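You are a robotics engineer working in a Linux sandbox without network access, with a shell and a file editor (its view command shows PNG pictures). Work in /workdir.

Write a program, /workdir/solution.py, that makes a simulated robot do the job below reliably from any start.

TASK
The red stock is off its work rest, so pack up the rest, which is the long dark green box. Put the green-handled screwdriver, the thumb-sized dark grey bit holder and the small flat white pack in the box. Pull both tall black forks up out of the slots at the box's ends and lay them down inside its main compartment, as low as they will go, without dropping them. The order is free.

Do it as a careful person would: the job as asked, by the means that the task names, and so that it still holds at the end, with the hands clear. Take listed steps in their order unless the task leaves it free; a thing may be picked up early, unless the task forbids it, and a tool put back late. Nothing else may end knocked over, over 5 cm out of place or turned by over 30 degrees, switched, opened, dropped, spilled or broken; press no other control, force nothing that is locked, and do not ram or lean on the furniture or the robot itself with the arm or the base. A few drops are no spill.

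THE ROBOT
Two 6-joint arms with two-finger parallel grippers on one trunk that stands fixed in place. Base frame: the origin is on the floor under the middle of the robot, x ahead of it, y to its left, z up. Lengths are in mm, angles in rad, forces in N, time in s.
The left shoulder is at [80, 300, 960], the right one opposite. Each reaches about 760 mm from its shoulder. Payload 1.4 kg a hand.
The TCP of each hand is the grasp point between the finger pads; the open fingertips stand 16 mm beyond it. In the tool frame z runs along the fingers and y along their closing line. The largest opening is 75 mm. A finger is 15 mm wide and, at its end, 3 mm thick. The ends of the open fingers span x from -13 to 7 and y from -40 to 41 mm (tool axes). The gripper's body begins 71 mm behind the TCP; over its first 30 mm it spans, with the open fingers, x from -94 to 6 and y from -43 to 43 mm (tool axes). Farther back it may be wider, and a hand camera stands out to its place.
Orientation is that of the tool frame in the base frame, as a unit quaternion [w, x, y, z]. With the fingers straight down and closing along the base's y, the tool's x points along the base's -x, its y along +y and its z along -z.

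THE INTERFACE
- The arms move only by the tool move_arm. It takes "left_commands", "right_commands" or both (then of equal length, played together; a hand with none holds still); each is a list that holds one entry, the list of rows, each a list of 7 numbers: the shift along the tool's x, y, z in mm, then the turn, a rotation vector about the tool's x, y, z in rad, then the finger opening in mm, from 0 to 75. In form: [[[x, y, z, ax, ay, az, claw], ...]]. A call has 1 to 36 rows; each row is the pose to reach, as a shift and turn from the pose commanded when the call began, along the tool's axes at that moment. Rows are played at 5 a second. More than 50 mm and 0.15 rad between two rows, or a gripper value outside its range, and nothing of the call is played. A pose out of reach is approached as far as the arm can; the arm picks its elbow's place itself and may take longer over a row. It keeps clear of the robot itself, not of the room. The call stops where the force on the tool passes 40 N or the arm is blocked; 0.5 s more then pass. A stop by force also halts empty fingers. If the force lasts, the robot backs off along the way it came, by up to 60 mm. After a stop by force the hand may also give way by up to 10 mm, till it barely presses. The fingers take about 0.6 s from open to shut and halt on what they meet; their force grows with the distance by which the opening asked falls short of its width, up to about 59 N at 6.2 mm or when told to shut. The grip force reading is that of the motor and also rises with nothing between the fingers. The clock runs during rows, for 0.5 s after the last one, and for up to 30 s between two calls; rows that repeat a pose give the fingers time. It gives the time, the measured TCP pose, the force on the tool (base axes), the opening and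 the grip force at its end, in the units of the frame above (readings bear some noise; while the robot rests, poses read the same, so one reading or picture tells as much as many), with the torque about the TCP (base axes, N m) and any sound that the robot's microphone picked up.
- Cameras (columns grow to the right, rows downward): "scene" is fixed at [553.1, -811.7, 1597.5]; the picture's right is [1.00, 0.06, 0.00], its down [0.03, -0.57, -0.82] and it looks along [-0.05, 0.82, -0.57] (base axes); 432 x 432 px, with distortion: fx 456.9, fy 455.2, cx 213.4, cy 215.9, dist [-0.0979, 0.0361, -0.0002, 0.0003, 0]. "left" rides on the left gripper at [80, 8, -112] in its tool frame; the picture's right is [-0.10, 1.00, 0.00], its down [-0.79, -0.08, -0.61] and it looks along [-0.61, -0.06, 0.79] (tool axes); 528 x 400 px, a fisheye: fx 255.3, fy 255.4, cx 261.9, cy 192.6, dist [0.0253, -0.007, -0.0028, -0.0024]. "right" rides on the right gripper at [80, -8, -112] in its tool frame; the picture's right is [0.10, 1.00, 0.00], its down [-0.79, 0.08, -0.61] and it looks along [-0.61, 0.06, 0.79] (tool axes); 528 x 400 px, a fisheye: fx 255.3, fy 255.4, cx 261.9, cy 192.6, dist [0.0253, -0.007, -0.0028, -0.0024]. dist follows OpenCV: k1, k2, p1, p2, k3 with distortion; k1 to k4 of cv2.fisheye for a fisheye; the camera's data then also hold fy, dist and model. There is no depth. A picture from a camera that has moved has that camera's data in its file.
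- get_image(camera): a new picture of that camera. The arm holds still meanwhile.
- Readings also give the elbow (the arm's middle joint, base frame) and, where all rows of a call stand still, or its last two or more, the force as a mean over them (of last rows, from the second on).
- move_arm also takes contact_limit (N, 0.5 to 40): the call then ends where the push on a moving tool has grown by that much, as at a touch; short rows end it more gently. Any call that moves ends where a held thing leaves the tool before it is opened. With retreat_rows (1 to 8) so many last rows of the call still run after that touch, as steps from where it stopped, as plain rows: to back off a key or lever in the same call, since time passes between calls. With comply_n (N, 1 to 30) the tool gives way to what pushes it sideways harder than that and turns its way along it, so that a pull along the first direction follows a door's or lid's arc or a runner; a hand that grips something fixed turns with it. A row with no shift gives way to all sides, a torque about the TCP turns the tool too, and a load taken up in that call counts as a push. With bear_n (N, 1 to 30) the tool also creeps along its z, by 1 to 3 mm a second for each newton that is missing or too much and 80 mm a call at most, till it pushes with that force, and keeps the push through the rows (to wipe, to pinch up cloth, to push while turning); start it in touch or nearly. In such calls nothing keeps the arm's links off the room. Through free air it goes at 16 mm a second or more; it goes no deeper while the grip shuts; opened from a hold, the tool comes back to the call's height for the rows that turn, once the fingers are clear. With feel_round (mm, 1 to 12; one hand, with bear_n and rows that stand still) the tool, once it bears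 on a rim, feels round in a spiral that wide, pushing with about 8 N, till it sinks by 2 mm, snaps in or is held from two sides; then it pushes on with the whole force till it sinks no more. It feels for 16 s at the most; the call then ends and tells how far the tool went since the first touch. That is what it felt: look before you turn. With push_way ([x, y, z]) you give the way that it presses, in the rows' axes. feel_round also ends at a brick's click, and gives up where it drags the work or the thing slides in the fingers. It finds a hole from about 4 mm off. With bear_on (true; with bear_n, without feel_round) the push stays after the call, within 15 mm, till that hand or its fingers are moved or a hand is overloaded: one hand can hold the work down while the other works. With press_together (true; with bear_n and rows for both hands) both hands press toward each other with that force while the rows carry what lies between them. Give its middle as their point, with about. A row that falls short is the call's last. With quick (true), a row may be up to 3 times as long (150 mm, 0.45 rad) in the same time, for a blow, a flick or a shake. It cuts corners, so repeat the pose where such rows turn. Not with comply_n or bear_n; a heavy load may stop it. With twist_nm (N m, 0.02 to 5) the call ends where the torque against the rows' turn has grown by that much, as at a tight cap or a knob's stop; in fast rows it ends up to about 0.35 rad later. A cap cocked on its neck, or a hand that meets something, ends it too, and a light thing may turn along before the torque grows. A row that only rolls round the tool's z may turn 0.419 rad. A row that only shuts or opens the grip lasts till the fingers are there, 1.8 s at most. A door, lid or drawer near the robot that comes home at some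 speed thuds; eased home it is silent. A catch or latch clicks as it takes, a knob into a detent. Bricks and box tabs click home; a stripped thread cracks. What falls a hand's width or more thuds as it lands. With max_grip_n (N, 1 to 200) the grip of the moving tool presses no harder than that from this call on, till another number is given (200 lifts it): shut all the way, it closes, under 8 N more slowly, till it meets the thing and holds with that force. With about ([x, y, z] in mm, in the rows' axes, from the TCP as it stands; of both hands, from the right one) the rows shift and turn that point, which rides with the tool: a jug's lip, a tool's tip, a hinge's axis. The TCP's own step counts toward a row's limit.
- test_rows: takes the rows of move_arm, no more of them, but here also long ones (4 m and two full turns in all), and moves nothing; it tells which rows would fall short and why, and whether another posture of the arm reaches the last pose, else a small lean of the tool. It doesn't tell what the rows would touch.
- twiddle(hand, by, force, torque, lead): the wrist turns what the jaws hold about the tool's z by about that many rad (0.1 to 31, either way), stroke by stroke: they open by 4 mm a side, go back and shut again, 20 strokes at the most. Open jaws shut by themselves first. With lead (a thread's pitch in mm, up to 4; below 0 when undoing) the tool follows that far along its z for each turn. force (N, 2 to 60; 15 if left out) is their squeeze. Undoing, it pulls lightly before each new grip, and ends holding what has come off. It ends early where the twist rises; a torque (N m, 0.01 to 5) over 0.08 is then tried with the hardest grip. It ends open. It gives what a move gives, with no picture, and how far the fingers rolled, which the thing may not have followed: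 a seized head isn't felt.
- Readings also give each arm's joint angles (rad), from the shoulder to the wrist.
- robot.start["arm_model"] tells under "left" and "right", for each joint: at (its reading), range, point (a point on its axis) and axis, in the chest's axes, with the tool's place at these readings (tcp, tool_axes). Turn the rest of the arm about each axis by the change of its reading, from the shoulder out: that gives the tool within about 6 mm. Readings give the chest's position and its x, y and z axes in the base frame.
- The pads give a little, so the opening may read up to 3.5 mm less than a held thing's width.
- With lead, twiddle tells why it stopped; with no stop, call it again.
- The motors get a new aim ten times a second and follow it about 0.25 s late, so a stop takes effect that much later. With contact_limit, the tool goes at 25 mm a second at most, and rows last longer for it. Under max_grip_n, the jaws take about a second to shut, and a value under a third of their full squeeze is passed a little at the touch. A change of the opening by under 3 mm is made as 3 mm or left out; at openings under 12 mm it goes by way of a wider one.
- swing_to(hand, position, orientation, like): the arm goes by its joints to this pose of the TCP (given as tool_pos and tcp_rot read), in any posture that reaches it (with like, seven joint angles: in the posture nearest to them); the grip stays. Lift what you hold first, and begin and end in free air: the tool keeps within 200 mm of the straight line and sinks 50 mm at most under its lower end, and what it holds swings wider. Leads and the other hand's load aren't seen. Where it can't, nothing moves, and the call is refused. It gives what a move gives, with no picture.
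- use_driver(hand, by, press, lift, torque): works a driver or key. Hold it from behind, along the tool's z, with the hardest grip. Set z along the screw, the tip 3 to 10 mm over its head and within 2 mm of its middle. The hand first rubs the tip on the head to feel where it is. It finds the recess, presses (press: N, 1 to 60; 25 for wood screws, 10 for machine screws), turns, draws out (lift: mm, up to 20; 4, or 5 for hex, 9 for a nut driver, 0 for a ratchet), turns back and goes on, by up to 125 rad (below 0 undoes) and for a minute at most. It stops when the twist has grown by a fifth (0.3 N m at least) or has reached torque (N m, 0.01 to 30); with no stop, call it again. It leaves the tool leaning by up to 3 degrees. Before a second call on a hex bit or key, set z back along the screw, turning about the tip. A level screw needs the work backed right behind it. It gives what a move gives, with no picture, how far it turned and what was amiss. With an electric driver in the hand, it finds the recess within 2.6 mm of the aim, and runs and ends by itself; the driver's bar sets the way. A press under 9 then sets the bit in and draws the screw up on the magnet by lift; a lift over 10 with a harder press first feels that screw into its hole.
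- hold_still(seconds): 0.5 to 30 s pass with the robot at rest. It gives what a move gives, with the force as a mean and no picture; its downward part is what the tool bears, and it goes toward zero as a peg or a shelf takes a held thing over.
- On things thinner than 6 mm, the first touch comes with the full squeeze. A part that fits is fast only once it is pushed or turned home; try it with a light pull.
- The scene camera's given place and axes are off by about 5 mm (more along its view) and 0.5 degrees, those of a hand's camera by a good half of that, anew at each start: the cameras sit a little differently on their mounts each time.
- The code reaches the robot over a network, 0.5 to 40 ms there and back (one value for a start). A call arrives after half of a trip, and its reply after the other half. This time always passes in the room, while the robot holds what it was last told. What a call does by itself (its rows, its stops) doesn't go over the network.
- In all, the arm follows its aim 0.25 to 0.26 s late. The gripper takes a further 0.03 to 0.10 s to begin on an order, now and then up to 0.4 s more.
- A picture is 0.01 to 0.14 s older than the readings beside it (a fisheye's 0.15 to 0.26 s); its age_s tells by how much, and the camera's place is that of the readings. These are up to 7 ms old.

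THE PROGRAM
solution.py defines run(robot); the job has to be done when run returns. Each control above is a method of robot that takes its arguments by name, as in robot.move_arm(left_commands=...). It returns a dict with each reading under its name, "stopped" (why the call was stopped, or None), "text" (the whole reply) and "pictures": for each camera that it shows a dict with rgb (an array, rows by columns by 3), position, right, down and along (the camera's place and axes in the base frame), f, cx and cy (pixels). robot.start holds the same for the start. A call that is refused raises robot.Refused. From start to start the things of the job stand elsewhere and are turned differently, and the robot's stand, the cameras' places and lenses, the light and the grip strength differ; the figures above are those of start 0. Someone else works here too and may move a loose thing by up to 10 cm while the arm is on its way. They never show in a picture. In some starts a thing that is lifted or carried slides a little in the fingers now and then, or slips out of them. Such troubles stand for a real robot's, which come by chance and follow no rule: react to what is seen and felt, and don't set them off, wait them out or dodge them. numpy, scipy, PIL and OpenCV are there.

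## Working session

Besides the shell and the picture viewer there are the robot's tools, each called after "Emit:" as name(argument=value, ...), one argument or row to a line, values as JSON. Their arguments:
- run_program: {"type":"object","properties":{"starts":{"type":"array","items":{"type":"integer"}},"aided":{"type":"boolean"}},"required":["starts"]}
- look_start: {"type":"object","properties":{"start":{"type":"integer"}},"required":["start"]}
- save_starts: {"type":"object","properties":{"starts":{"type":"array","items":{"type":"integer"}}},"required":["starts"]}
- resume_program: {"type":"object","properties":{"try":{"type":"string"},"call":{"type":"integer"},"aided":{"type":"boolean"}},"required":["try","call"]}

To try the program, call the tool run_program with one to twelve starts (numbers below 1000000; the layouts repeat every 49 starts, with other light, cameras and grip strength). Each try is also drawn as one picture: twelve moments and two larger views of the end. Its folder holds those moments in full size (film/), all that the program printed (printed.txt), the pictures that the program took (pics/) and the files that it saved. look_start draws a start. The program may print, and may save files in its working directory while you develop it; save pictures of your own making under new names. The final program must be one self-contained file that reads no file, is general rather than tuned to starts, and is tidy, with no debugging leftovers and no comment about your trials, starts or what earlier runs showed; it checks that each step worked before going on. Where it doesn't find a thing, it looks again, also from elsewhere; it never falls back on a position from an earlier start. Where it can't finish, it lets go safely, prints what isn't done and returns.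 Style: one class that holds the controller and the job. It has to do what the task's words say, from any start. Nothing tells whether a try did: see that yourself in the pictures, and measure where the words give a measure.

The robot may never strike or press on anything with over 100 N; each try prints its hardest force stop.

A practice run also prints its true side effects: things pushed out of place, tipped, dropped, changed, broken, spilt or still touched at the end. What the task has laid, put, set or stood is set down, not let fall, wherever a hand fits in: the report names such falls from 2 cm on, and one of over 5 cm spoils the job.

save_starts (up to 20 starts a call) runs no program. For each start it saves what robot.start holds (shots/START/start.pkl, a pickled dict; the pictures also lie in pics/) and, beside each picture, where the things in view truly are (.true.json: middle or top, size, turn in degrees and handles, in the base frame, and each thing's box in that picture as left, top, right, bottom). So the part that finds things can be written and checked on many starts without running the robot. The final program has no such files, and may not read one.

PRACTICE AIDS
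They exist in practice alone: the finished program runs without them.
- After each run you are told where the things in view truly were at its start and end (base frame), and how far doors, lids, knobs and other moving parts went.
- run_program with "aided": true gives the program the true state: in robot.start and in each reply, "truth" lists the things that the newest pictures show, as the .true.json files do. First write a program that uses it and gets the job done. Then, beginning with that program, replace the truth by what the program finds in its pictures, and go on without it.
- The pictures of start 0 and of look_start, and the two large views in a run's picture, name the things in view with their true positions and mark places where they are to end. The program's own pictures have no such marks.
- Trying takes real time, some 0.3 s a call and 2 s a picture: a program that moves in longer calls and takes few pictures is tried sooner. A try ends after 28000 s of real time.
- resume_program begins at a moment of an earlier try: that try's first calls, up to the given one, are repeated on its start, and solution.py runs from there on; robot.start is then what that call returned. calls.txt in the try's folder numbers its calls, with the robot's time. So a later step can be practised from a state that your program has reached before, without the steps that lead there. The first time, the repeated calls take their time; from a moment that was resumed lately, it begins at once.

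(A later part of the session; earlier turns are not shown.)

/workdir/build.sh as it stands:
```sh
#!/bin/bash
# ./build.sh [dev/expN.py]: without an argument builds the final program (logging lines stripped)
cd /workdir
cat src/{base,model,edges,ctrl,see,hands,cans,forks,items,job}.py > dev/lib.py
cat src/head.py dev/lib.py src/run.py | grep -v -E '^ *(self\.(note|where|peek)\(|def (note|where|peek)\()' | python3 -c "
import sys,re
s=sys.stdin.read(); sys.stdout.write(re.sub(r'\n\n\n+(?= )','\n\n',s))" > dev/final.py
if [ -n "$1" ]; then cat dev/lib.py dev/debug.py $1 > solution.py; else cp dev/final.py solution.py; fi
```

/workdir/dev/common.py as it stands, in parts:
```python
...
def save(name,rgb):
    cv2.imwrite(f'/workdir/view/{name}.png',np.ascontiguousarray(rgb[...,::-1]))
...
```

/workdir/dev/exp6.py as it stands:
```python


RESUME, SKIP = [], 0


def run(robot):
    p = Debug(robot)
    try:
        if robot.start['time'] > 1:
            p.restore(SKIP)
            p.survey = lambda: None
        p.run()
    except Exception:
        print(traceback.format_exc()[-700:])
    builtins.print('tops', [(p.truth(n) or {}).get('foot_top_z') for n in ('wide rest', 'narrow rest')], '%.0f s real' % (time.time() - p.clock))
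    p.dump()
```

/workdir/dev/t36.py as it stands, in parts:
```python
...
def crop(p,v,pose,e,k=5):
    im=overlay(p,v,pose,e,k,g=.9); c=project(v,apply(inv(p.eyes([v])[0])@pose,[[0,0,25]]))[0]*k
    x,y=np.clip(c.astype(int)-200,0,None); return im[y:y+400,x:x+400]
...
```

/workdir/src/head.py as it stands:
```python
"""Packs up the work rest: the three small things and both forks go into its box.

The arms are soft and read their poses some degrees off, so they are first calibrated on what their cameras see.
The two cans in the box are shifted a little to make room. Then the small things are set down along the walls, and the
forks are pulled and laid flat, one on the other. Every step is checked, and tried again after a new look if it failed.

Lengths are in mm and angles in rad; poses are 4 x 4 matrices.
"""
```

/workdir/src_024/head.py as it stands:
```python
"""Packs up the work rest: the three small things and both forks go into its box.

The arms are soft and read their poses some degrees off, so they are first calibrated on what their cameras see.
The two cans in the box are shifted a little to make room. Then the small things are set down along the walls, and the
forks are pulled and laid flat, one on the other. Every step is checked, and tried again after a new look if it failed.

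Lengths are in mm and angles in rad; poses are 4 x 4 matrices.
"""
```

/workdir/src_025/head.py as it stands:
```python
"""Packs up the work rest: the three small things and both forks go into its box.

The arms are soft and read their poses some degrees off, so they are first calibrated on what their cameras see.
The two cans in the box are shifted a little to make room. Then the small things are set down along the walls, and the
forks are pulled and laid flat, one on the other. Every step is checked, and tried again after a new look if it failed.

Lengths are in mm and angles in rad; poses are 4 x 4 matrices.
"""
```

```bash
cd /workdir; cp solution.py dev/final_029.py; cp -r src src_029
for s in 865305 819656 98029 349659; do echo $s; ls runs/029_start$s/pics | grep png | tr '\n' ' '; echo; done; cat src/see.py | sed -n '/def vantage/,$p'
```

```text
865305
000_left.png 000_right.png 000_scene.png 001_scene.png 011_left.png 015_left.png 019_left.png 023_left.png 027_left.png 031_left.png 035_left.png 040_right.png 044_right.png 048_right.png 052_right.png 056_right.png 060_right.png 066_right.png 069_scene.png 074_left.png 075_scene.png 104_left.png 108_left.png 112_scene.png 114_left.png 146_left.png 150_scene.png 152_left.png 181_left.png 184_left.png 188_scene.png 190_left.png 221_left.png 225_right.png 230_right.png 234_left.png 238_left.png 240_scene.png 245_left.png 246_scene.png 271_left.png 272_scene.png 297_left.png 301_left.png 306_left.png 307_scene.png 333_left.png 334_scene.png 359_left.png 363_left.png 364_scene.png 386_left.png 387_scene.png 410_left.png 415_left.png 416_scene.png 433_left.png 434_scene.png 437_left.png 438_scene.png 466_left.png 472_right.png 473_scene.png 490_right.png 491_scene.png 494_right.png 495_scene.png 522_right.png 527_right.png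 
819656
000_left.png 000_right.png 000_scene.png 001_scene.png 011_left.png 015_left.png 019_left.png 023_left.png 027_left.png 031_left.png 037_left.png 042_right.png 046_right.png 050_right.png 054_right.png 058_right.png 062_right.png 067_right.png 071_scene.png 076_left.png 077_scene.png 107_left.png 112_left.png 116_scene.png 118_left.png 152_left.png 156_scene.png 158_left.png 188_left.png 193_right.png 196_right.png 200_left.png 204_left.png 206_scene.png 211_left.png 212_scene.png 239_left.png 240_scene.png 267_left.png 270_left.png 275_left.png 276_scene.png 300_left.png 301_scene.png 327_left.png 331_left.png 332_scene.png 356_left.png 357_scene.png 382_left.png 387_left.png 388_scene.png 404_left.png 405_scene.png 412_right.png 413_scene.png 429_right.png 430_scene.png 433_right.png 434_scene.png 466_right.png 470_right.png 471_scene.png 490_right.png 491_scene.png 494_right.png 495_scene.png 524_right.png 529_right.png 
98029
000_left.png 000_right.png 000_scene.png 001_scene.png 011_left.png 015_left.png 019_left.png 023_left.png 027_left.png 031_left.png 037_left.png 042_right.png 046_right.png 050_right.png 054_right.png 058_right.png 062_right.png 068_right.png 071_scene.png 076_right.png 077_scene.png 111_right.png 114_right.png 118_scene.png 120_right.png 148_right.png 153_right.png 158_scene.png 160_right.png 166_right.png 170_scene.png 172_right.png 179_right.png 183_scene.png 185_right.png 215_right.png 219_scene.png 221_right.png 227_right.png 231_scene.png 233_right.png 260_right.png 264_scene.png 266_right.png 298_right.png 302_right.png 306_right.png 310_right.png 315_left.png 317_scene.png 321_right.png 322_scene.png 348_right.png 349_scene.png 377_right.png 380_right.png 385_left.png 386_scene.png 410_left.png 411_scene.png 432_left.png 435_left.png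 441_right.png 442_scene.png 464_right.png 465_scene.png 488_right.png 494_left.png 495_scene.png 512_left.png 513_scene.png 518_right.png 519_scene.png 536_right.png 537_scene.png 541_right.png 542_scene.png 572_right.png 575_right.png 580_right.png 581_scene.png 596_right.png 597_scene.png 600_right.png 601_scene.png 625_right.png 629_right.png 
349659
000_left.png 000_right.png 000_scene.png 001_scene.png 011_left.png 015_left.png 019_left.png 023_left.png 027_left.png 031_left.png 037_left.png 042_right.png 046_right.png 050_right.png 054_right.png 058_right.png 062_right.png 067_right.png 070_scene.png 076_left.png 077_scene.png 108_left.png 112_left.png 117_scene.png 119_right.png 126_left.png 131_scene.png 133_right.png 164_right.png 168_scene.png 170_right.png 201_right.png 204_scene.png 206_right.png 236_right.png 240_scene.png 242_right.png 272_right.png 277_right.png 281_right.png 285_left.png 290_left.png 292_scene.png 296_left.png 297_scene.png 323_left.png 324_scene.png 350_left.png 353_left.png 357_left.png 358_scene.png 383_left.png 384_scene.png 406_left.png 411_left.png 412_scene.png 436_left.png 437_scene.png 459_left.png 464_left.png 465_scene.png 482_left.png 483_scene.png 486_left.png 487_scene.png 514_left.png 520_right.png 521_scene.png 538_right.png 539_scene.png 542_right.png 543_scene.png 568_right.png 572_right.png 
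    def vantage(self, hand, eye, target, room=35.0):
        """Brings a hand's camera close to `eye`, with `target` in the clear; both are in the box frame."""
        def score(q):
            T = fk(SIDE[hand], q)
            camera = inv(self.box) @ T @ shift(80, 0, -112)
            aim = unit(apply(inv(camera), [target])[:, 0]) @ unit(np.array([-0.25, 0, 1]))
            clear, slack = self.room(hand, T, 75.0)
            return (-norm(camera[:, :3, 3] - eye) - 900 * (1 - aim)
                    + 10 * np.minimum(clear - room, 0) + 30 * np.minimum(slack - 6, 0))

        q, _ = search(score, *(np.array([[-50, -30, 35, -80, 15, -112], [70, 80, 150, 80, 165, 112]]) * DEG))
        self.go(hand, fk(SIDE[hand], q), room)
        return self.look(hand)

    def calibrate(self):
        """Shows each hand's camera the room in unlike postures and fits the errors of arms and cameras."""
        views, points, pairs, rays = [], [], [], []

        def add(view):
            views.append(view)
            points.append(features(view))
            for i, other in enumerate(points[:-1]):
                rays.extend(match(other, points[-1]))
                pairs.extend([(i, len(points) - 1)] * (len(rays) - len(pairs)))

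        def fit(views, reaches):
            return self.fit(views, self.box, self.rest_edges(), (20, 20, 2, 0, 0, 0.05), reaches,
                            (np.array(pairs), np.array(rays)))

        for hand, side in SIDE.items():
            for posture in POSTURES:
                self.go(hand, fk(side, posture), 45)
                add(self.look(hand))
            fit(views, ())
            self.box = self.hunt(views, self.box, self.rest_edges()[::3], (50, 50, 0.05))
            for y in (20, 130):
                add(self.vantage(hand, (-180, side * y, 290), (0, side * (100 - 2 * y), 20), 45))
            self.park(hand)
        self.box, share = fit(views, (8, 5, 3, 2))
        self.note('cal', share, to_twist(self.box), {k: np.r_[e[:6] / DEG, e[6:9]] for k, e in self.error.items()})
        if share < 0.25:
            raise RuntimeError('the hands do not see the box well')
        scene, edges = self.look('scene'), self.rest_edges()
        seen = self.hunt([scene], self.box, edges[::2], (50, 50, 0.06))
        seen, _ = self.fit([scene], seen, edges, (10, 10, 6, 0.01, 0.01, 0.03), (4, 3, 2))
        self.error['scene'][6:] = to_twist(inv(scene['mount']) @ self.box @ inv(seen) @ self.eyes([scene])[0])
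        return views

    def find_cans(self, views):
        """Finds the cans in the box, the clearer one first, and hides it from the search for the other."""
        views = [dict(view, mask=view['mask'].copy()) for view in views]
        missing, seeds = set(CANS), self.box @ shift(0, range(-160, 161, 80), FLOOR)
        while missing:
            found = {}
            for name in missing:
                lying, edges = SHAPES[name]['lies'][0]
                pose, share = self.locate(views, seeds, edges, (80, 55, np.pi), 600)
                found[name] = share, pose @ lying
            name = max(found, key=lambda name: found[name][0])
            share, pose = found[name]
            if share < 0.15:
                break
            missing.remove(name)
            self.packed[name] = inv(self.box) @ pose
            for view, eye in zip(views, self.eyes(views)):
                hide(view, view['mask'], apply(inv(eye) @ pose, 1.15 * SHAPES[name]['outer']))
        self.note('cans', {k: (T[:3, 3], np.arctan2(T[1, 2], T[0, 2]) / DEG) for k, T in self.packed.items()})
        self.map_box()

    def spots(self, views, dark, height):
        """Places on the strip, best first, where the pictures agree on something small, dark or pale, at a height."""
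        points, total, count = apply(inv(self.box) @ self.site, np.insert(STRIP, 2, height, -1)), 0, 0.5
        for view, eye in zip(views, inv(self.box) @ self.eyes(views)):
            size = int(45 * view['f'] / eye[2, 3])
            blobs = cv2.morphologyEx(cv2.GaussianBlur(view['grey'], (0, 0), 0.8),
                                     cv2.MORPH_BLACKHAT if dark else cv2.MORPH_TOPHAT, np.ones((size, size)))
            local = apply(inv(eye), points)
            pixels = project(view, local)
            seen = sample(view['mask'], pixels) * (local[..., 2] > 0)
            for level, margin in ((height, -12), (RIM, 4)):
                x, y, _ = np.moveaxis(points + (eye[:3, 3] - points) * (level - height) / (eye[2, 3] - height), -1, 0)
                seen *= rounded(x, y, 134, 293, 50) > margin
            total, count = total + seen * np.tanh(sample(blobs, pixels) / (100 if dark else 40)), count + seen
        score = ndimage.gaussian_filter(total / count, 1.5)
        peaks = (score == ndimage.maximum_filter(score, 13)) & (score > 0.15)
        peaks[:, [0, -1]] = False
        return self.site @ shift(*STRIP[peaks][np.argsort(-score[peaks])].T)

    def find_item(self, name, views):
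        """A small thing's pose on the strip, however it lies, or None."""
        views, found = [shaded(view, green=4 * (name == 'screwdriver')) for view in views], [(0.4, None)]
        others = [block for thing, block in self.blocks.items() if thing in ITEMS]
        for k, (attitude, edges) in enumerate(SHAPES[name]['lies']):
            spots = self.spots(views, name != 'pack', attitude[2, 3] * (2 if name == 'pack' else 1))
            reach = 0.5 * np.ptp(edges[:, 0, 0]) + 4
            for spot in [T for T in spots if all(block_distance(*block, T[:3, 3]) > 8 for block in others)][:4]:
                pose, share = self.locate(self.clearest(views, spot), spot @ turn('z', np.arange(8) * np.pi / 4), edges,
                                          (reach, 16, 0.45), 320, 1)
                self.note('candidate', name, round(share, 2), (inv(self.box) @ spot)[:2, 3], to_twist(inv(self.box) @ pose) * [1, 1, 1, 57.3, 57.3, 57.3], attitude[:3, 2])
                if (inv(self.site) @ pose)[0, 3] > STRIP[..., 0].min() + 10:
                    found.append((share - 0.1 * (k > 0), pose @ attitude))
        return max(found, key=lambda each: each[0])[1]

    def find_items(self, wanted):
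        """Looks along the strip, from other places each time, for the small things not yet packed."""
        self.sweeps += 1
        views = []
        for y in np.arange(-290, 200, 140) + (0, 50, -50, 25)[self.sweeps % 4]:
            eye, target = apply(inv(self.box) @ self.site, [(-280, y, 270), (-220, y, 0)])
            hand = 'left' if self.site[1, 3] + y > 0 else 'right'
            self.park(OTHER[hand])
            views.append(self.vantage(hand, eye, target))
        self.park(hand)
        views.append(self.look('scene'))
        for name in ITEMS:
            self.lying.pop(name, None)
            self.blocks.pop(name, None)
        for name in ITEMS:
            pose = None if name in self.packed else self.find_item(name, views)
            if pose is not None:
                self.lying[name], self.blocks[name] = pose, bounds(name, pose)
        if wanted not in self.lying:
            raise RuntimeError('it is not to be seen on the bench')

    def refind(self, name, pose, view):
        """Where a small thing or a can shows from close by; it may seem a little off in any direction."""
        attitude, edges = max(SHAPES[name]['lies'], key=lambda lie: lie[0][2, :3] @ pose[2, :3])
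        views, before = [shaded(view, green=4 * (name == 'screwdriver'))], pose @ inv(attitude)
        if silhouette(views[0], inv(self.eyes(views)[0]) @ before, edges)[2].sum() < 10:
            return pose  # the hand itself hides it
        spin = 0.1 * (name == 'pack' or attitude[2, 2] < 0.5)
        reach = 16 if name in CANS else 8
        pose = self.hunt(views, before, edges, (reach, reach, spin), size=8 * reach)
        pose, share = self.fit(views, pose, edges, (3, 3, 1, 0, 0, spin), (4, 2))
        self.note('refind', name, share, to_twist(inv(before) @ pose) * [1, 1, 1, 57.3, 57.3, 57.3])
        if share < 0.25:
            raise RuntimeError('it is no longer where it was')
        sight = unit(pose[:3, 3] - self.eyes(views)[0, :3, 3])
        return shift(*sight * (sight @ (before - pose)[:3, 3])) @ pose @ attitude

    def look_after(self, name, reach):
        """Looks how a thing has come to lie in the box, within reach of where it should be. Tells whether it shows."""
        pose, shape, loose, views = self.packed[name], SHAPES[name], name in FORKS, []
        lies, middle = shape.get('green', shape['lies']), apply(pose, [[0, 0, FORK_MIDDLE * loose]])[0]
        hand = min(SIDE, key=lambda hand: norm((inv(self.box) @ self.pose(hand))[:3, 3] - middle))
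        level = FLOOR + FORK_THICK * (loose and all(fork in self.packed for fork in FORKS))
        seed = self.box @ shift(*pose[:2, 3], level) @ turn('z', np.arctan2(pose[1, 2], pose[0, 2]))

        def found(k):
            attitude, edges = lies[k]
            seen = self.hunt(views, seed @ shift(*-attitude[:2, 3]), edges[::2], reach, size=720 // len(lies))
            seen = self.hunt(views, seen, edges, (8, 6, 0.3), size=80)
            seen, share = self.fit(views, seen, edges, (3, 3, 3 * loose, 0.02 * loose, 0.05 * loose, 0.1), (4, 2))
            return share - 0.05 * (k > 0), inv(self.box) @ seen @ attitude

        share, seen = 0, pose
        for y in (20, 110):
            view = self.vantage(hand, (-120, middle[1] + SIDE[hand] * y, 260 + 30 * loose), middle)
            views.append(shaded(view, 0, 6) if 'green' in shape else view)
            share, seen = max((share, seen), *map(found, range(len(lies))), key=lambda each: each[0])
            self.note('look after', name, share, bounds(name, seen)[0][:3, 3], seen[:3, 2])
            self.where(name.replace('screw', '').replace(' fork', ' rest').replace('oil can', 'oil spray'))
            if share > 0.4:
                break
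        shows = share > (0.15 if name in ITEMS else 0.22)
        if shows and (share > 0.4 or not loose):
            self.packed[name] = seen
        self.map_box()
        return shows
```

```bash
cd /workdir; ./build.sh dev/exp6.py
```

```text
(no output)
```

Emit:
run_program(
  starts=[865305,819656,98029,349659],
  aided=true,
)

```text
start 865305: the program ran to its end; ended at 979 s after 494 calls; force stops 0; side effects: none; picture: runs/030_start865305/film.png
truly, at the start (base frame, mm): green hex driver middle [421.0, 286.0, 911.0], turned -90.0 degrees; green range box middle [680.0, 110.0, 957.0], turned -90.0 degrees; grey bit holder middle [479.0, -9.0, 926.0], turned 80.0 degrees; white patch pack middle [493.0, -143.0, 925.0], turned 45.0 degrees; narrow rest fork middle [678.0, -150.0, 1065.0], turned -90.0 degrees; wide rest fork middle [678.0, 363.0, 1059.0], turned -90.0 degrees; yellow rag middle [490.0, 565.0, 946.0], its own corners [[479.0, 496.0, 933.0], [476.0, 615.0, 902.0], [509.0, 614.0, 901.0], [538.0, 538.0, 972.0]], 42% lying open; bore solvent bottle middle [500.0, 550.0, 940.0], turned -90.0 degrees; top tool unit drawer middle [612.0, 515.0, 779.0], slid to 0.0 (shut 0.0, open 475.0); job card middle [672.0, 680.0, 900.0], its own corners [[631.0, 741.0, 900.0], [637.0, 615.0, 900.0], [713.0, 619.0, 900.0], [707.0, 745.0, 900.0]], 100% lying open; right counter cupboard door middle [414.0, -382.0, 511.0], turned to 0.0 degrees (shut 0.0, open 108.0); steel parts tray middle [700.0, -370.0, 909.0], turned -94.0 degrees; second tool unit drawer middle [612.0, 515.0, 635.0], slid to 0.0 (shut 0.0, open 475.0)
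truly, at the end (base frame, mm): green hex driver middle [775.0, 55.0, 923.0], turned 0.0 degrees; green range box middle [680.0, 110.0, 957.0], turned -90.0 degrees; grey bit holder middle [619.0, 262.0, 938.0], turned 142.0 degrees; white patch pack middle [625.0, 193.0, 937.0], turned 90.0 degrees; narrow rest fork middle [715.0, 1.0, 949.0], turned 144.0 degrees; wide rest fork middle [702.0, -5.0, 924.0], turned -50.0 degrees; yellow rag middle [490.0, 565.0, 946.0], its own corners [[479.0, 496.0, 933.0], [476.0, 615.0, 902.0], [509.0, 614.0, 901.0], [538.0, 538.0, 972.0]], 42% lying open; bore solvent bottle middle [500.0, 550.0, 940.0], turned -90.0 degrees
truly, parts that move: top tool unit drawer slides from 0 (shut) to 475 (open) mm: 0 at the start, 0 to 0 on the way, 0 at the end; right counter cupboard door turns from 0 (shut) to 108 (open) degrees: 0 at the start, 0 to 0 on the way, 0 at the end; second tool unit drawer slides from 0 (shut) to 475 (open) mm: 0 at the start, 0 to 0 on the way, 0 at the end; oil spray button slides from 0 (shut) to 3 (open) mm: -0 at the start, -0 to -0 on the way, -0 at the end; left counter cupboard door turns from 0 (shut) to 108 (open) degrees: 0 at the start, 0 to 0 on the way, 0 at the end
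All is packed.
tops [[912.0, 937.0], [937.0, 962.0]] 1145 s real

start 819656: the program ran to its end; ended at 1034 s after 516 calls; force stops 0; side effects: none; picture: runs/030_start819656/film.png
truly, at the start (base frame, mm): green hex driver middle [421.0, 286.0, 911.0], turned -90.0 degrees; green range box middle [680.0, 110.0, 957.0], turned -90.0 degrees; grey bit holder middle [417.0, 130.0, 926.0], turned -89.0 degrees; white patch pack middle [482.0, 18.0, 925.0], turned -104.0 degrees; narrow rest fork middle [678.0, -150.0, 1065.0], turned -90.0 degrees; wide rest fork middle [678.0, 363.0, 1059.0], turned -90.0 degrees; yellow rag middle [490.0, 565.0, 946.0], its own corners [[479.0, 496.0, 933.0], [476.0, 615.0, 902.0], [509.0, 614.0, 901.0], [538.0, 538.0, 972.0]], 42% lying open; bore solvent bottle middle [500.0, 550.0, 940.0], turned -90.0 degrees; top tool unit drawer middle [612.0, 515.0, 779.0], slid to 0.0 (shut 0.0, open 475.0); right counter cupboard door middle [414.0, -382.0, 511.0], turned to 0.0 degrees (shut 0.0, open 108.0); steel parts tray middle [700.0, -370.0, 909.0], turned -94.0 degrees; job card middle [672.0, 680.0, 900.0], its own corners [[631.0, 741.0, 900.0], [637.0, 615.0, 900.0], [713.0, 619.0, 900.0], [707.0, 745.0, 900.0]], 100% lying open; second tool unit drawer middle [612.0, 515.0, 635.0], slid to 0.0 (shut 0.0, open 475.0)
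truly, at the end (base frame, mm): green hex driver middle [772.0, 55.0, 923.0], turned 6.0 degrees; green range box middle [680.0, 110.0, 957.0], turned -90.0 degrees; grey bit holder middle [611.0, 257.0, 938.0], turned -60.0 degrees; white patch pack middle [611.0, 218.0, 937.0], turned -89.0 degrees; narrow rest fork middle [718.0, -5.0, 949.0], turned 141.0 degrees; wide rest fork middle [705.0, -8.0, 924.0], turned -50.0 degrees; yellow rag middle [490.0, 565.0, 946.0], its own corners [[479.0, 496.0, 933.0], [476.0, 615.0, 902.0], [509.0, 614.0, 901.0], [538.0, 538.0, 972.0]], 42% lying open; bore solvent bottle middle [500.0, 550.0, 940.0], turned -90.0 degrees
truly, parts that move: top tool unit drawer slides from 0 (shut) to 475 (open) mm: 0 at the start, 0 to 0 on the way, 0 at the end; right counter cupboard door turns from 0 (shut) to 108 (open) degrees: 0 at the start, 0 to 0 on the way, 0 at the end; second tool unit drawer slides from 0 (shut) to 475 (open) mm: 0 at the start, 0 to 0 on the way, 0 at the end; oil spray button slides from 0 (shut) to 3 (open) mm: -0 at the start, -0 to -0 on the way, -0 at the end; left counter cupboard door turns from 0 (shut) to 108 (open) degrees: 0 at the start, 0 to 0 on the way, 0 at the end
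All is packed.
tops [[912.0, 937.0], [937.0, 962.0]] 1200 s real

start 98029: the program ran to its end; ended at 1007 s after 526 calls; force stops 0; side effects: none; picture: runs/030_start98029/film.png
truly, at the start (base frame, mm): green hex driver middle [421.0, 86.0, 911.0], turned -90.0 degrees; green range box middle [680.0, -90.0, 957.0], turned -90.0 degrees; grey bit holder middle [421.0, -136.0, 926.0], turned -5.0 degrees; white patch pack middle [408.0, -210.0, 925.0], turned 48.0 degrees; narrow rest fork middle [678.0, -350.0, 1065.0], turned -90.0 degrees; wide rest fork middle [678.0, 163.0, 1059.0], turned -90.0 degrees; yellow rag middle [490.0, 365.0, 946.0], its own corners [[479.0, 296.0, 933.0], [476.0, 415.0, 902.0], [509.0, 414.0, 901.0], [538.0, 338.0, 972.0]], 42% lying open; top tool unit drawer middle [612.0, 315.0, 779.0], slid to 0.0 (shut 0.0, open 475.0); second tool unit drawer middle [612.0, 315.0, 635.0], slid to 0.0 (shut 0.0, open 475.0); left counter cupboard door middle [414.0, -186.0, 511.0], turned to 0.0 degrees (shut 0.0, open 108.0); job card middle [672.0, 480.0, 900.0], its own corners [[631.0, 541.0, 900.0], [637.0, 415.0, 900.0], [713.0, 419.0, 900.0], [707.0, 545.0, 900.0]], 100% lying open; white degreaser can middle [698.0, -93.0, 938.0], turned -64.0 degrees
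truly, at the end (base frame, mm): green hex driver middle [775.0, -224.0, 923.0], turned 178.0 degrees; green range box middle [680.0, -90.0, 957.0], turned -90.0 degrees; grey bit holder middle [622.0, -263.0, 938.0], turned 22.0 degrees; white patch pack middle [628.0, -16.0, 937.0], turned 97.0 degrees; narrow rest fork middle [711.0, -201.0, 949.0], turned -96.0 degrees; wide rest fork middle [705.0, -202.0, 924.0], turned 77.0 degrees; yellow rag middle [490.0, 365.0, 946.0], its own corners [[479.0, 296.0, 933.0], [476.0, 415.0, 902.0], [509.0, 414.0, 901.0], [538.0, 338.0, 972.0]], 42% lying open
truly, parts that move: top tool unit drawer slides from 0 (shut) to 475 (open) mm: 0 at the start, 0 to 0 on the way, 0 at the end; second tool unit drawer slides from 0 (shut) to 475 (open) mm: 0 at the start, 0 to 0 on the way, 0 at the end; left counter cupboard door turns from 0 (shut) to 108 (open) degrees: 0 at the start, 0 to 0 on the way, 0 at the end; oil spray button slides from 0 (shut) to 3 (open) mm: -0 at the start, -0 to -0 on the way, -0 at the end; ink pad lid turns from 0 (shut) to 150 (open) degrees: 150 at the start, 150 to 150 on the way, 150 at the end
All is packed.
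tops [[912.0, 937.0], [937.0, 962.0]] 1199 s real

start 349659: the program ran to its end; ended at 1116 s after 594 calls; force stops 0; side effects: none; picture: runs/030_start349659/film.png
truly, at the start (base frame, mm): green hex driver middle [371.0, 286.0, 911.0], turned -90.0 degrees; green range box middle [630.0, 110.0, 957.0], turned -90.0 degrees; grey bit holder middle [453.0, 130.0, 926.0], turned -149.0 degrees; white patch pack middle [465.0, 25.0, 925.0], turned -19.0 degrees; narrow rest fork middle [628.0, -150.0, 1065.0], turned -90.0 degrees; wide rest fork middle [628.0, 363.0, 1059.0], turned -90.0 degrees; bore solvent bottle middle [450.0, 550.0, 940.0], turned -90.0 degrees; yellow rag middle [440.0, 565.0, 946.0], its own corners [[429.0, 496.0, 933.0], [426.0, 615.0, 902.0], [459.0, 614.0, 901.0], [488.0, 538.0, 972.0]], 42% lying open; gun oil spray can middle [634.0, 226.0, 942.0], turned -3.0 degrees; barrelled rifle action middle [402.0, -847.0, 919.0], turned -90.0 degrees; red rifle stock middle [509.0, -742.0, 923.0], turned -90.0 degrees; oil spray button middle [630.0, 146.0, 942.0], slid to -0.0 (shut 0.0, open 3.0); white degreaser can middle [648.0, 107.0, 938.0], turned -64.0 degrees; flat black jag case middle [706.0, 241.0, 923.0], turned -90.0 degrees; top tool unit drawer middle [562.0, 515.0, 779.0], slid to 0.0 (shut 0.0, open 475.0); degreaser cap middle [695.0, 130.0, 938.0], turned -64.0 degrees
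truly, at the end (base frame, mm): green hex driver middle [724.0, -26.0, 923.0], turned 180.0 degrees; green range box middle [630.0, 110.0, 957.0], turned -90.0 degrees; grey bit holder middle [568.0, 194.0, 938.0], turned -150.0 degrees; white patch pack middle [564.0, 248.0, 937.0], turned -2.0 degrees; narrow rest fork middle [670.0, -7.0, 949.0], turned 135.0 degrees; wide rest fork middle [654.0, -7.0, 924.0], turned -47.0 degrees; yellow rag middle [440.0, 565.0, 946.0], its own corners [[429.0, 496.0, 933.0], [426.0, 615.0, 902.0], [459.0, 614.0, 901.0], [488.0, 538.0, 972.0]], 42% lying open; bore solvent bottle middle [450.0, 550.0, 940.0], turned -90.0 degrees
truly, parts that move: oil spray button slides from 0 (shut) to 3 (open) mm: -0 at the start, -0 to -0 on the way, -0 at the end; top tool unit drawer slides from 0 (shut) to 475 (open) mm: 0 at the start, 0 to 0 on the way, 0 at the end; second tool unit drawer slides from 0 (shut) to 475 (open) mm: 0 at the start, 0 to 0 on the way, 0 at the end; left counter cupboard door turns from 0 (shut) to 108 (open) degrees: 0 at the start, 0 to 0 on the way, 0 at the end
making room: the right arm does not reach that far
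All is packed.
tops [[912.0, 937.0], [937.0, 962.0]] 1290 s real
```

```bash
cd /workdir; ./build.sh; grep -n -B14 -A3 "!! making" runs/030_start349659/debug.txt | cut -c1-170; grep -E "# (tool|room)" runs/030_start349659/debug.txt runs/030_start98029/debug.txt | cut -d: -f2 | cut -c1-120; for f in runs/030_* runs/026_* runs/024_*; do echo "$f $(grep -E '# item screwdriver' $f/debug.txt | tail -1 | cut -c21-150) | $(grep -E '# look after screwdriver' $f/debug.txt | tail -1 | cut -c28-| awk '{$1=sprintf("%.2f",$1); print}') | $(grep -E '= green hex' $f/debug.txt | tail -1 | cut -c26-60)"; done
```

```text
185-156  365s hold_still {'seconds': 0.7}
186-157  366s get_image {'camera': 'right'}
187-   # look after degreaser 0.7121212121212122 [10.1 27.9 38. ] [ 0.9  0.3 -0. ]
188-   = white degreaser can  [ 4. 27. 38.] {'yaw': 110.0, 'tilt': 90, 'foot_top_z': [908.0, 968.0]}
189-   = degreaser cap        [53. 44. 38.] {'yaw': 110.0, 'tilt': 90, 'foot_top_z': [908.0, 968.0]}
190-   # room 17.27798384265772 10.793411979270303 8.67477652333367 6.847534372904921
191-   # tool right -0.008082368676929973 [  0.7   0.9   2.3 -40.3  -3.6]
192-158  374s r n 3 at [-79.7 -43.7 179.7] q [ 36.  40.  45.  50. 103. 112.] F [3.0, 1.3, -0.4] w 0.0 37.8  
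193-159  377s r n 5 at [-33.7 -52.2 143.4] q [ 27.  52.  36.  46.  77. 110.] F [-1.9, -1.5, 1.3] w 0.0 37.8  
194-160  378s get_image {'camera': 'scene'}
195-   # check box 0.5296167247386759 [-0.1  0.8 -0.   0.   0.   0. ]
196-161  379s hold_still {'seconds': 0.7}
197-162  380s get_image {'camera': 'right'}
198-   # refind degreaser 0.42424242424242425 [16.4 -2.6 -0.  -0.  -0.  -0.2]
199:!! making room: the right arm does not reach that far
200-163  381s l n 3 at [-385.4  278.9  262.8] q [-25. -26.  85.  80.  90.   0.] F [0.4, -0.1, 0.6] w 74.6 0.1  
201-164  389s r n 27 at [-383.5 -499.4  263.5] q [-26. -25.  85.  80.  89.  -1.] F [1.1, -1.4, 0.9] w 0.0 37.5  
202-165  390s r n 3 at [-385.  -500.5  262.4] q [-26. -25.  85.  81.  90.  -1.] F [-0.2, 0.1, -0.3] w 74.9 0.1  
   # tool left -1.5561175468600834 [ 0.8 -0.1  0.5  0.3  5.2]
   # room 46.734799750664244 36.914595566769115 35.462249723116244 0.10963794552902924
   # tool right -0.0061936240600307 [  0.3   0.8   1.9 -40.3  -0.6]
   # room 29.746801428079806 18.77614840994098 17.538275848189183 0.9675970590939594
   # tool right -0.005997796632899366 [  0.6   0.9   2.3 -40.3  -3.3]
   # room 17.27798384265772 10.793411979270303 8.67477652333367 6.847534372904921
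   # tool right -0.008082368676929973 [  0.7   0.9   2.3 -40.3  -3.6]
   # room 12.619516435017381 10.601196638078221 6.870297029294338 6.6068421261060015
   # tool right -0.00567240301045544 [  0.5   0.8   2.  -40.3  -1.4]
   # room 13.395162920679109 9.244217204364745 7.044351945998457 9.028973401180172
   # tool right -0.009294291859975701 [  0.9   1.   -0.6 -40.3  -5.7]
   # room 12.314306571008728 9.253381721839382 6.8693539799394046 10.34616548520838
   # tool right -0.004216687438307609 [  0.9   1.   -0.5 -40.3  -5.9]
   # room 11.538129128757536 8.66394525763993 6.359805986048503 10.409609554164028
   # tool right -0.013495834158191222 [  1.    1.   -0.6 -40.3  -5.7]
   # room 11.829105976571483 9.02458967419313 6.7623628425087325 10.388553468529402
   # tool right -23.29488367939573 [ 0.9 35.   0.7  0.5  8. ]
   # room 49.229258914406834 49.675977952789495 32.97880977857523 2.8439875121176637
   # tool right -0.02395757210892917 [  0.3   0.8   2.1 -40.3  -1.5]
   # room 31.17430168255945 31.12415331011276 23.453300307261973 4.085055104490211
   # tool right -0.0011131857844667082 [  0.2   0.7   2.1 -40.3  -1.7]
   # room 16.157567619201096 18.044628835735004 10.963918668112807 7.487268630815203
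   # tool right -0.0027921076483607976 [  0.5   0.7   2.4 -40.3  -3.5]
   # room 5.80919002925414 10.147128846126542 4.230631784945345 11.915040376645582
runs/030_start349659 r right -438.59587714908264 [147.5  -0.  -26.8   9.1   7.   67.9 -67.6 118.6  31.1 -18.7   1.1] | 0.29 [ 91.9 -135.9 24.5] [ 0.1 -1. -0. ] |  [  91. -137.   23.] {'yaw': -178.0
runs/030_start819656 r right -585.6059625577452 [  56.1   -0.   -24.3   -0.9    7.    42.1 -107.5  132.     8.5  -32.3   19.8] | 0.28 [ 93.3 -54.7 24.5] [ 0. 1. -0.] |  [ 95. -55.  23.] {'yaw': 2.0, 'til
runs/030_start865305 r right -543.3121253499314 [ 150.2   -0.2  -25.8    8.     7.   -11.9 -193.2   98.5    8.3  -12.1   25.4] | 0.37 [ 91.3 -54.9 24.5] [ 0.1 1. -0. ] |  [ 94. -54.  23.] {'yaw': -2.0, 'ti
runs/030_start98029 r left -547.2737726507636 [-56.6  34.3  -0.2   9.9   7.   20.  -61.6  32.7  -6.3 -45.   22.4] | 0.38 [ 82.6 -135.7 24.5] [-0.1 -1. -0. ] |  [  87. -133.   23.] {'yaw': 161.0,
runs/026_start1000 r right -657.4942849164368 [ 230.3   42.9   20.3    9.8    7.    53.5 -107.4   14.8  -32.8  -45.6   19.6] | 0.24 [ 89.2 -57.7 24.5] [-0. 1. -0.] |  [ 93. -58.  23.] {'yaw': 31.0, 'ti
runs/026_start1003 r right -18.326995929431373 [-346.8   -9.8   -0.5    0.     7.    71.8 -101.1   95.7   -4.1  -45.8   11.7] | 0.34 [ 92.4 -133.2 24.5] [ 0. -1. 0.] |  [  94. -130.   23.] {'yaw': -176.0
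runs/026_start993 r left -75.06515205875814 [-161.9   51.5    0.6    9.5    3.5   20.3  -62.9   61.1   29.3  -43.7   26. ] | 0.39 [ 82.5 -96.3 24.5] [-0.1 -1. 0. ] |  [ 90. -92.  23.] {'yaw': 176.0, 't
runs/024_start139 r right -36.99602071643901 [ -55.8   17.7    0.5    9.4    6.9   28.9 -131.8   60.8   25.4  -45.4   11. ] | 0.31 [ 90.8 -107.3 24.5] [-0.1 -1. -0. ] |  [  90. -104.   23.] {'yaw': -1.0, 
runs/024_start141 r left -71.64859894629089 [-144.7   51.7    0.    10.     7.    21.2  -60.6   62.1   30.2  -44.2   23. ] | 0.36 [ 90.7 -98.8 24.5] [ 0.1 -1. -0. ] |  [ 93. -92.  23.] {'yaw': -178.0, '
runs/024_start143 r right -56.29508741174103 [283.8  49.3  -0.    7.2   7.    9.7 -58.4  73.8  -9.7 -41.7  24. ] | 0.33 [ 92.4 -126.9 24.5] [ 0. -1. -0.] |  [  95. -127.   23.] {'yaw': 3.0, '
runs/024_start144 r right -62.0916303356595 [311.   40.8   0.1 -17.4   7.   -0.7 -81.2  84.    7.8 -41.3  12.3] | 0.25 [ 79.7 -131.8 24.5] [-0.2 -1. 0. ] |  [  82. -135.   23.] {'yaw': -10.0,
runs/024_start145 r right -546.5007774783537 [ -18.7   42.    17.     9.8    7.    38.1 -130.    49.3   35.2  -19.5    2.5] | 0.43 [ 79.2 -58.6 24.5] [-0.1 1. -0. ] |  [ 80. -63.  23.] {'yaw': 19.0, 'ti
runs/024_start148 r right -1041.6125973933758 [ -42.1   35.8   28.6   10.     7.    28.  -121.4   50.3   33.3  -13.    12. ] | 0.31 [ 86.5 -68.5 24.5] [ 0.2 1. -0. ] |  [ 87. -68.  23.] {'yaw': 170.0, 't
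runs/024_start158 r left -412.9890333767622 [-108.5   34.5    3.    10.     6.5   20.4  -68.    65.3  -34.2  -45.7   28. ] | 0.37 [ 87.1 -143.2 24.5] [ 0. -1. -0.] |  [  92. -140.   23.] {'yaw': -178.0
runs/024_start184 r left -79.33431523311806 [-102.6   51.8    0.     9.1    7.    20.3  -63.1   61.4   28.7  -44.4   27.9] | 0.25 [ 80.2 -83.3 24.5] [-0.1 1. 0. ] |  [ 80. -83.  23.] {'yaw': -164.0, '
```

```bash
cd /workdir; python3 -c "
from PIL import Image
W=Image.new('RGB',(1584,800))
for i,f in enumerate(['865305/pics/271_left','865305/pics/297_left','865305/pics/301_left','819656/pics/267_left','819656/pics/270_left','865305/pics/466_left']):
    W.paste(Image.open('runs/029_start%s.png'%f).convert('RGB').point(lambda v:int(255*(v/255)**.6)),((i%3)*528,(i//3)*400))
W.save('view/sd.png')"
```

```text
(no output)
```

View /workdir/view/sd.png

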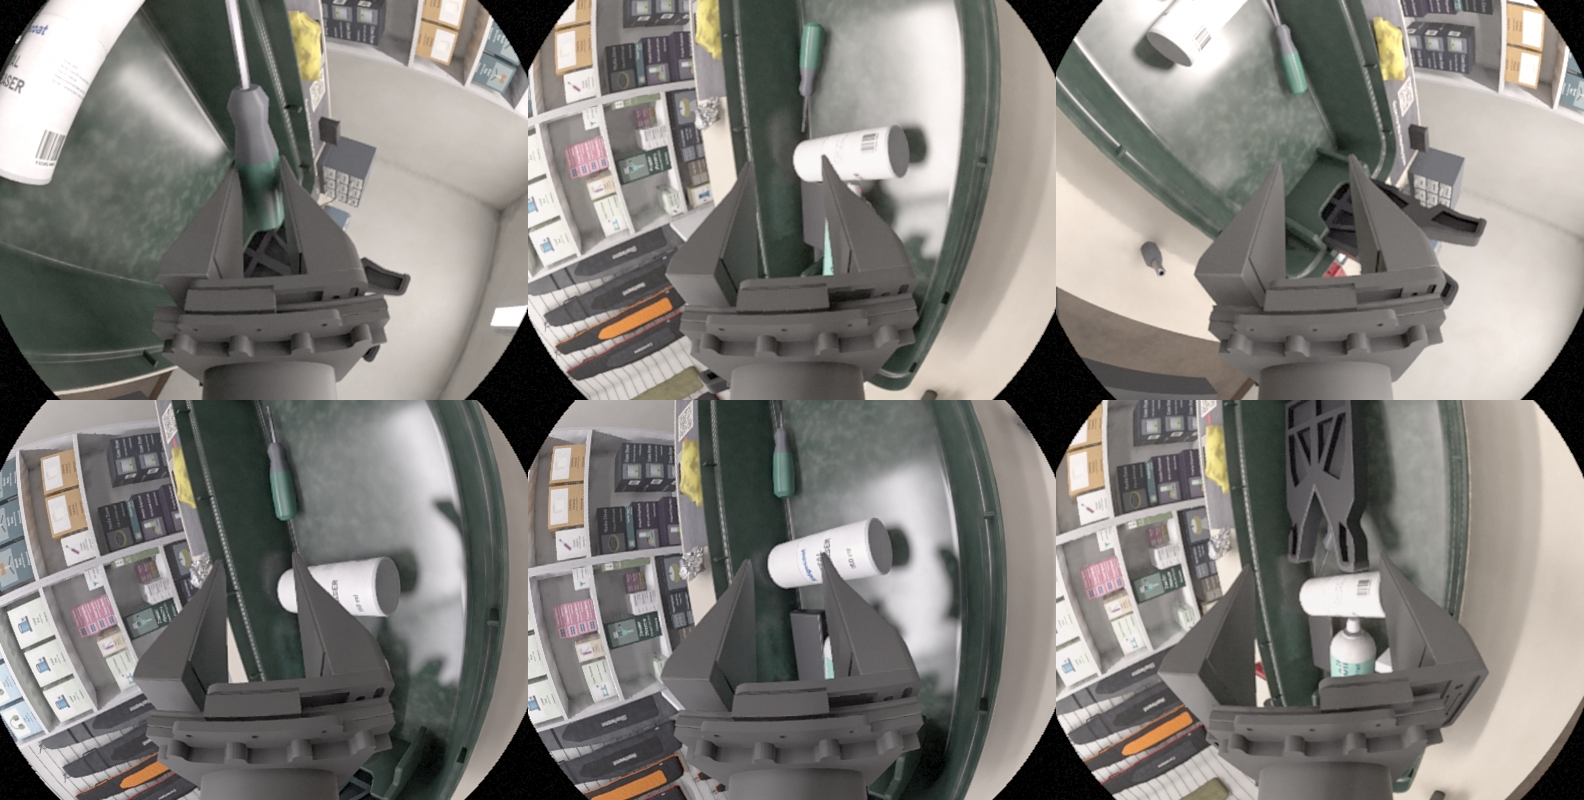

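```bash
cd /workdir; python3 -c "
from PIL import Image
W=Image.new('RGB',(1584,800))
for i,f in enumerate(['865305/pics/410_left','865305/pics/437_left','865305/pics/438_scene','819656/pics/382_left','819656/pics/433_right','819656/pics/466_right']):
    im=Image.open('runs/029_start%s.png'%f).convert('RGB').point(lambda v:int(255*(v/255)**.6))
    if 'scene' in f: im=im.crop((130,130,394,330)).resize((528,400),Image.BICUBIC)
    W.paste(im,((i%3)*528,(i//3)*400))
W.save('view/sd.png')"; for f in runs/030_start865305 runs/030_start819656 runs/026_start1000; do echo $f; grep -E "release wide|lowered|= wide|look after wide" $f/debug.txt | tail -6 | cut -c1-150; done
```

```text
runs/030_start865305
   # lowered 4.071055722906368
   = wide rest fork       [  39. -118.   64.] {'yaw': 3.0, 'tilt': 90, 'foot_top_z': [918.0, 1011.0]}
   # look after wide fork 0.6 [  19.4 -115.1   24.4] [ 0.1  1.  -0. ]
   = wide rest fork       [  25. -113.   24.] {'yaw': -68.0, 'tilt': 90, 'foot_top_z': [912.0, 937.0]}
   # lowered 2.4805251228965433
   = wide rest fork       [  25. -113.   24.] {'yaw': -65.0, 'tilt': 90, 'foot_top_z': [912.0, 937.0]}
runs/030_start819656
   # lowered 2.866731166274745
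   = wide rest fork       [  38. -118.   64.] {'yaw': 9.0, 'tilt': 89, 'foot_top_z': [919.0, 1010.0]}
   # look after wide fork 0.484375 [  24.8 -119.9   25.1] [-0.  1. -0.]
   = wide rest fork       [  26. -118.   24.] {'yaw': -72.0, 'tilt': 90, 'foot_top_z': [912.0, 937.0]}
   # lowered 3.297030061011645
   = wide rest fork       [  26. -118.   24.] {'yaw': -53.0, 'tilt': 90, 'foot_top_z': [912.0, 937.0]}
runs/026_start1000
   # lowered 1.7535173899014627
   = wide rest fork       [  35. -117.   62.] {'yaw': 8.0, 'tilt': 90, 'foot_top_z': [917.0, 1006.0]}
   # look after wide fork 0.5616438356164384 [  25.3 -120.7   24.4] [-0.1  1.   0. ]
   = wide rest fork       [  26. -119.   24.] {'yaw': -61.0, 'tilt': 90, 'foot_top_z': [912.0, 937.0]}
   # lowered 3.0627112588261443
   = wide rest fork       [  26. -119.   24.] {'yaw': -55.0, 'tilt': 90, 'foot_top_z': [912.0, 937.0]}
```

View /workdir/view/sd.png

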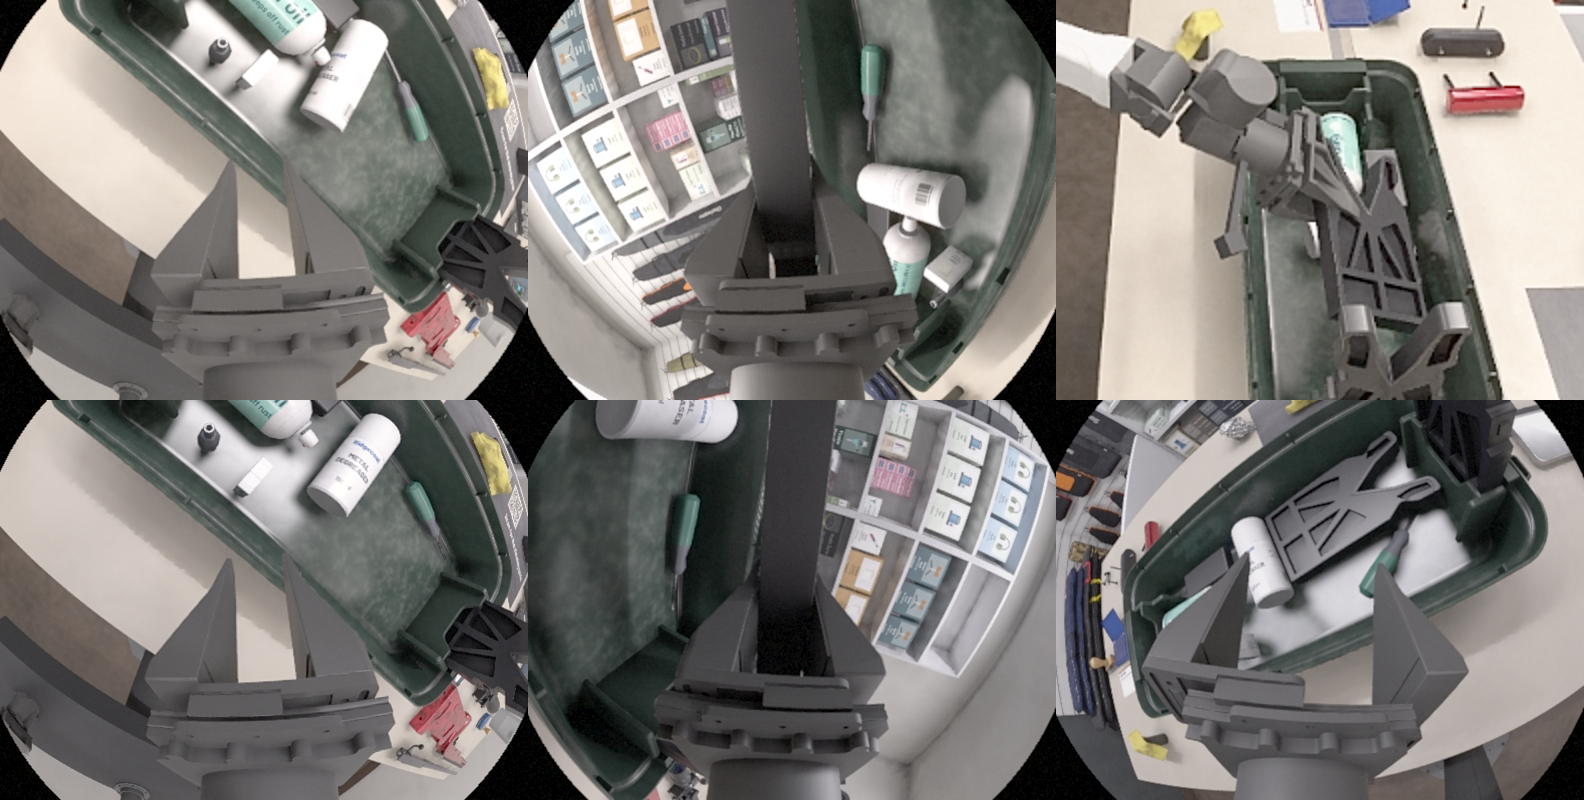

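```bash
cd /workdir
sed -n '/def look(/,/def fit/p' src/see.py | head -60; cat runs/029_start865305/pics/297_left.json | head -c 700; echo; grep -n "def height_map" -A22 src/model.py
```

```text
    def look(self, camera):
        """A new picture with all that is needed to measure in it."""
        if camera in SIDE:
            self.call('hold_still', seconds=0.7)
        view = dict(self.call('get_image', camera=camera)['pictures'][camera], camera=camera, q=np.zeros(6))
        view['mount'] = shift(*view['position'])
        view['mount'][:3, :3] = Rotation.from_matrix(np.c_[view['right'], view['down'], view['along']]).as_matrix()
        if camera in SIDE:
            view['q'] = self.reading(camera)
            view['mount'] = inv(fk(SIDE[camera], view['q'])) @ view['mount']
        return shaded(dict(view, mask=self.unhidden(view)))

    def eyes(self, views, error=None, play=0.0):
        """The true poses of the cameras that took the pictures."""
        errors = np.array([(error or self.error)[view['camera']] for view in views])
        side, q = np.array([SIDE.get(view['camera'], 0) for view in views]), np.array([view['q'] for view in views])
        tools = np.where(side[:, None, None], fk(side, q + sag(q) + errors[:, :6] + play), np.eye(4))
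        return tools @ np.array([view['mount'] for view in views]) @ from_twist(errors[:, 6:])

    def unhidden(self, view):
        """The part of a picture that lies within the lens's circle and shows no part of the robot."""
        mask = np.zeros(view['rgb'].shape[:2], np.uint8)
        cv2.circle(mask, (int(view['cx']), int(view['cy'])), 288, 1, -1)
        to_eye = inv(self.eyes([view])[0])
        for hand in SIDE:
            for part in hand_parts(self.width(hand)):
                hide(view, mask, apply(to_eye @ self.pose(hand), part))
            for middle, radius in zip(apply(to_eye, self.balls(hand, self.joints(hand))), BALLS[:, 4]):
                if middle[2] > 2 * radius:
                    size = 1.2 * view['f'] * radius / norm(middle)
                    cv2.circle(mask, project(view, middle).astype(int).tolist(), int(size), 0, -1)
        return cv2.erode(mask, np.ones((11, 11)), borderValue=0)

    def fit(self, views, pose, edges, freedom, reaches=(6, 3, 2), matches=None, slop=1):
{"position": [557.1, 76.5, 1188.5], "right": [-0.7034, -0.0609, -0.7082], "down": [-0.3127, 0.9212, 0.2313], "along": [0.6383, 0.3841, -0.6671], "f": 255.3, "cx": 261.9, "cy": 192.6, "fy": 255.4, "dist": [0.0253, -0.007, -0.0028, -0.0024], "model": "fisheye", "age_s": 0.237}
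123:def height_map(things):
124-    """The heights in and round the box with things lying in it, and those of the things' undersides."""
125-    heights, undersides = BOX_HEIGHTS.copy(), BOX_HEIGHTS + 200
126-    for name, pose in things.items():
127-        points = apply(pose, SHAPES[name]['dense'])
128-        np.maximum.at(heights, cells(points), points[:, 2])
129-        np.minimum.at(undersides, cells(points), points[:, 2])
130-    return heights, undersides
131-
132-
133-PARKED = np.array([-25, -25, 85, 80, 90, 0]) * DEG
134-SLOTS = {'wide fork': shift(-2, 253, 50), 'narrow fork': shift(-2, -260, 50)}
135-PULLS = {'wide fork': 'left', 'narrow fork': 'right'}
136-POSTURES = np.array([[8, 2, 91, 78, 90, 0], [7, -12, 97, 60, 84, 77], [44, 25, 48, 70, 115, 7],
137-                     [28, -12, 97, 60, 96, -77], [-29, -10, 94, 48, 38, -17]]) * DEG
138-
139-
140-def fitness(clear, slack):
141-    """Zero for a pose with room to spare and joints well within their range, far below for one that is ruled out."""
142-    return (2 * np.minimum(clear - 9, 0) + 12 * np.minimum(clear - 4, 0)
143-            + np.minimum(slack - 5, 0) + 6 * np.minimum(slack - 1, 0))
```

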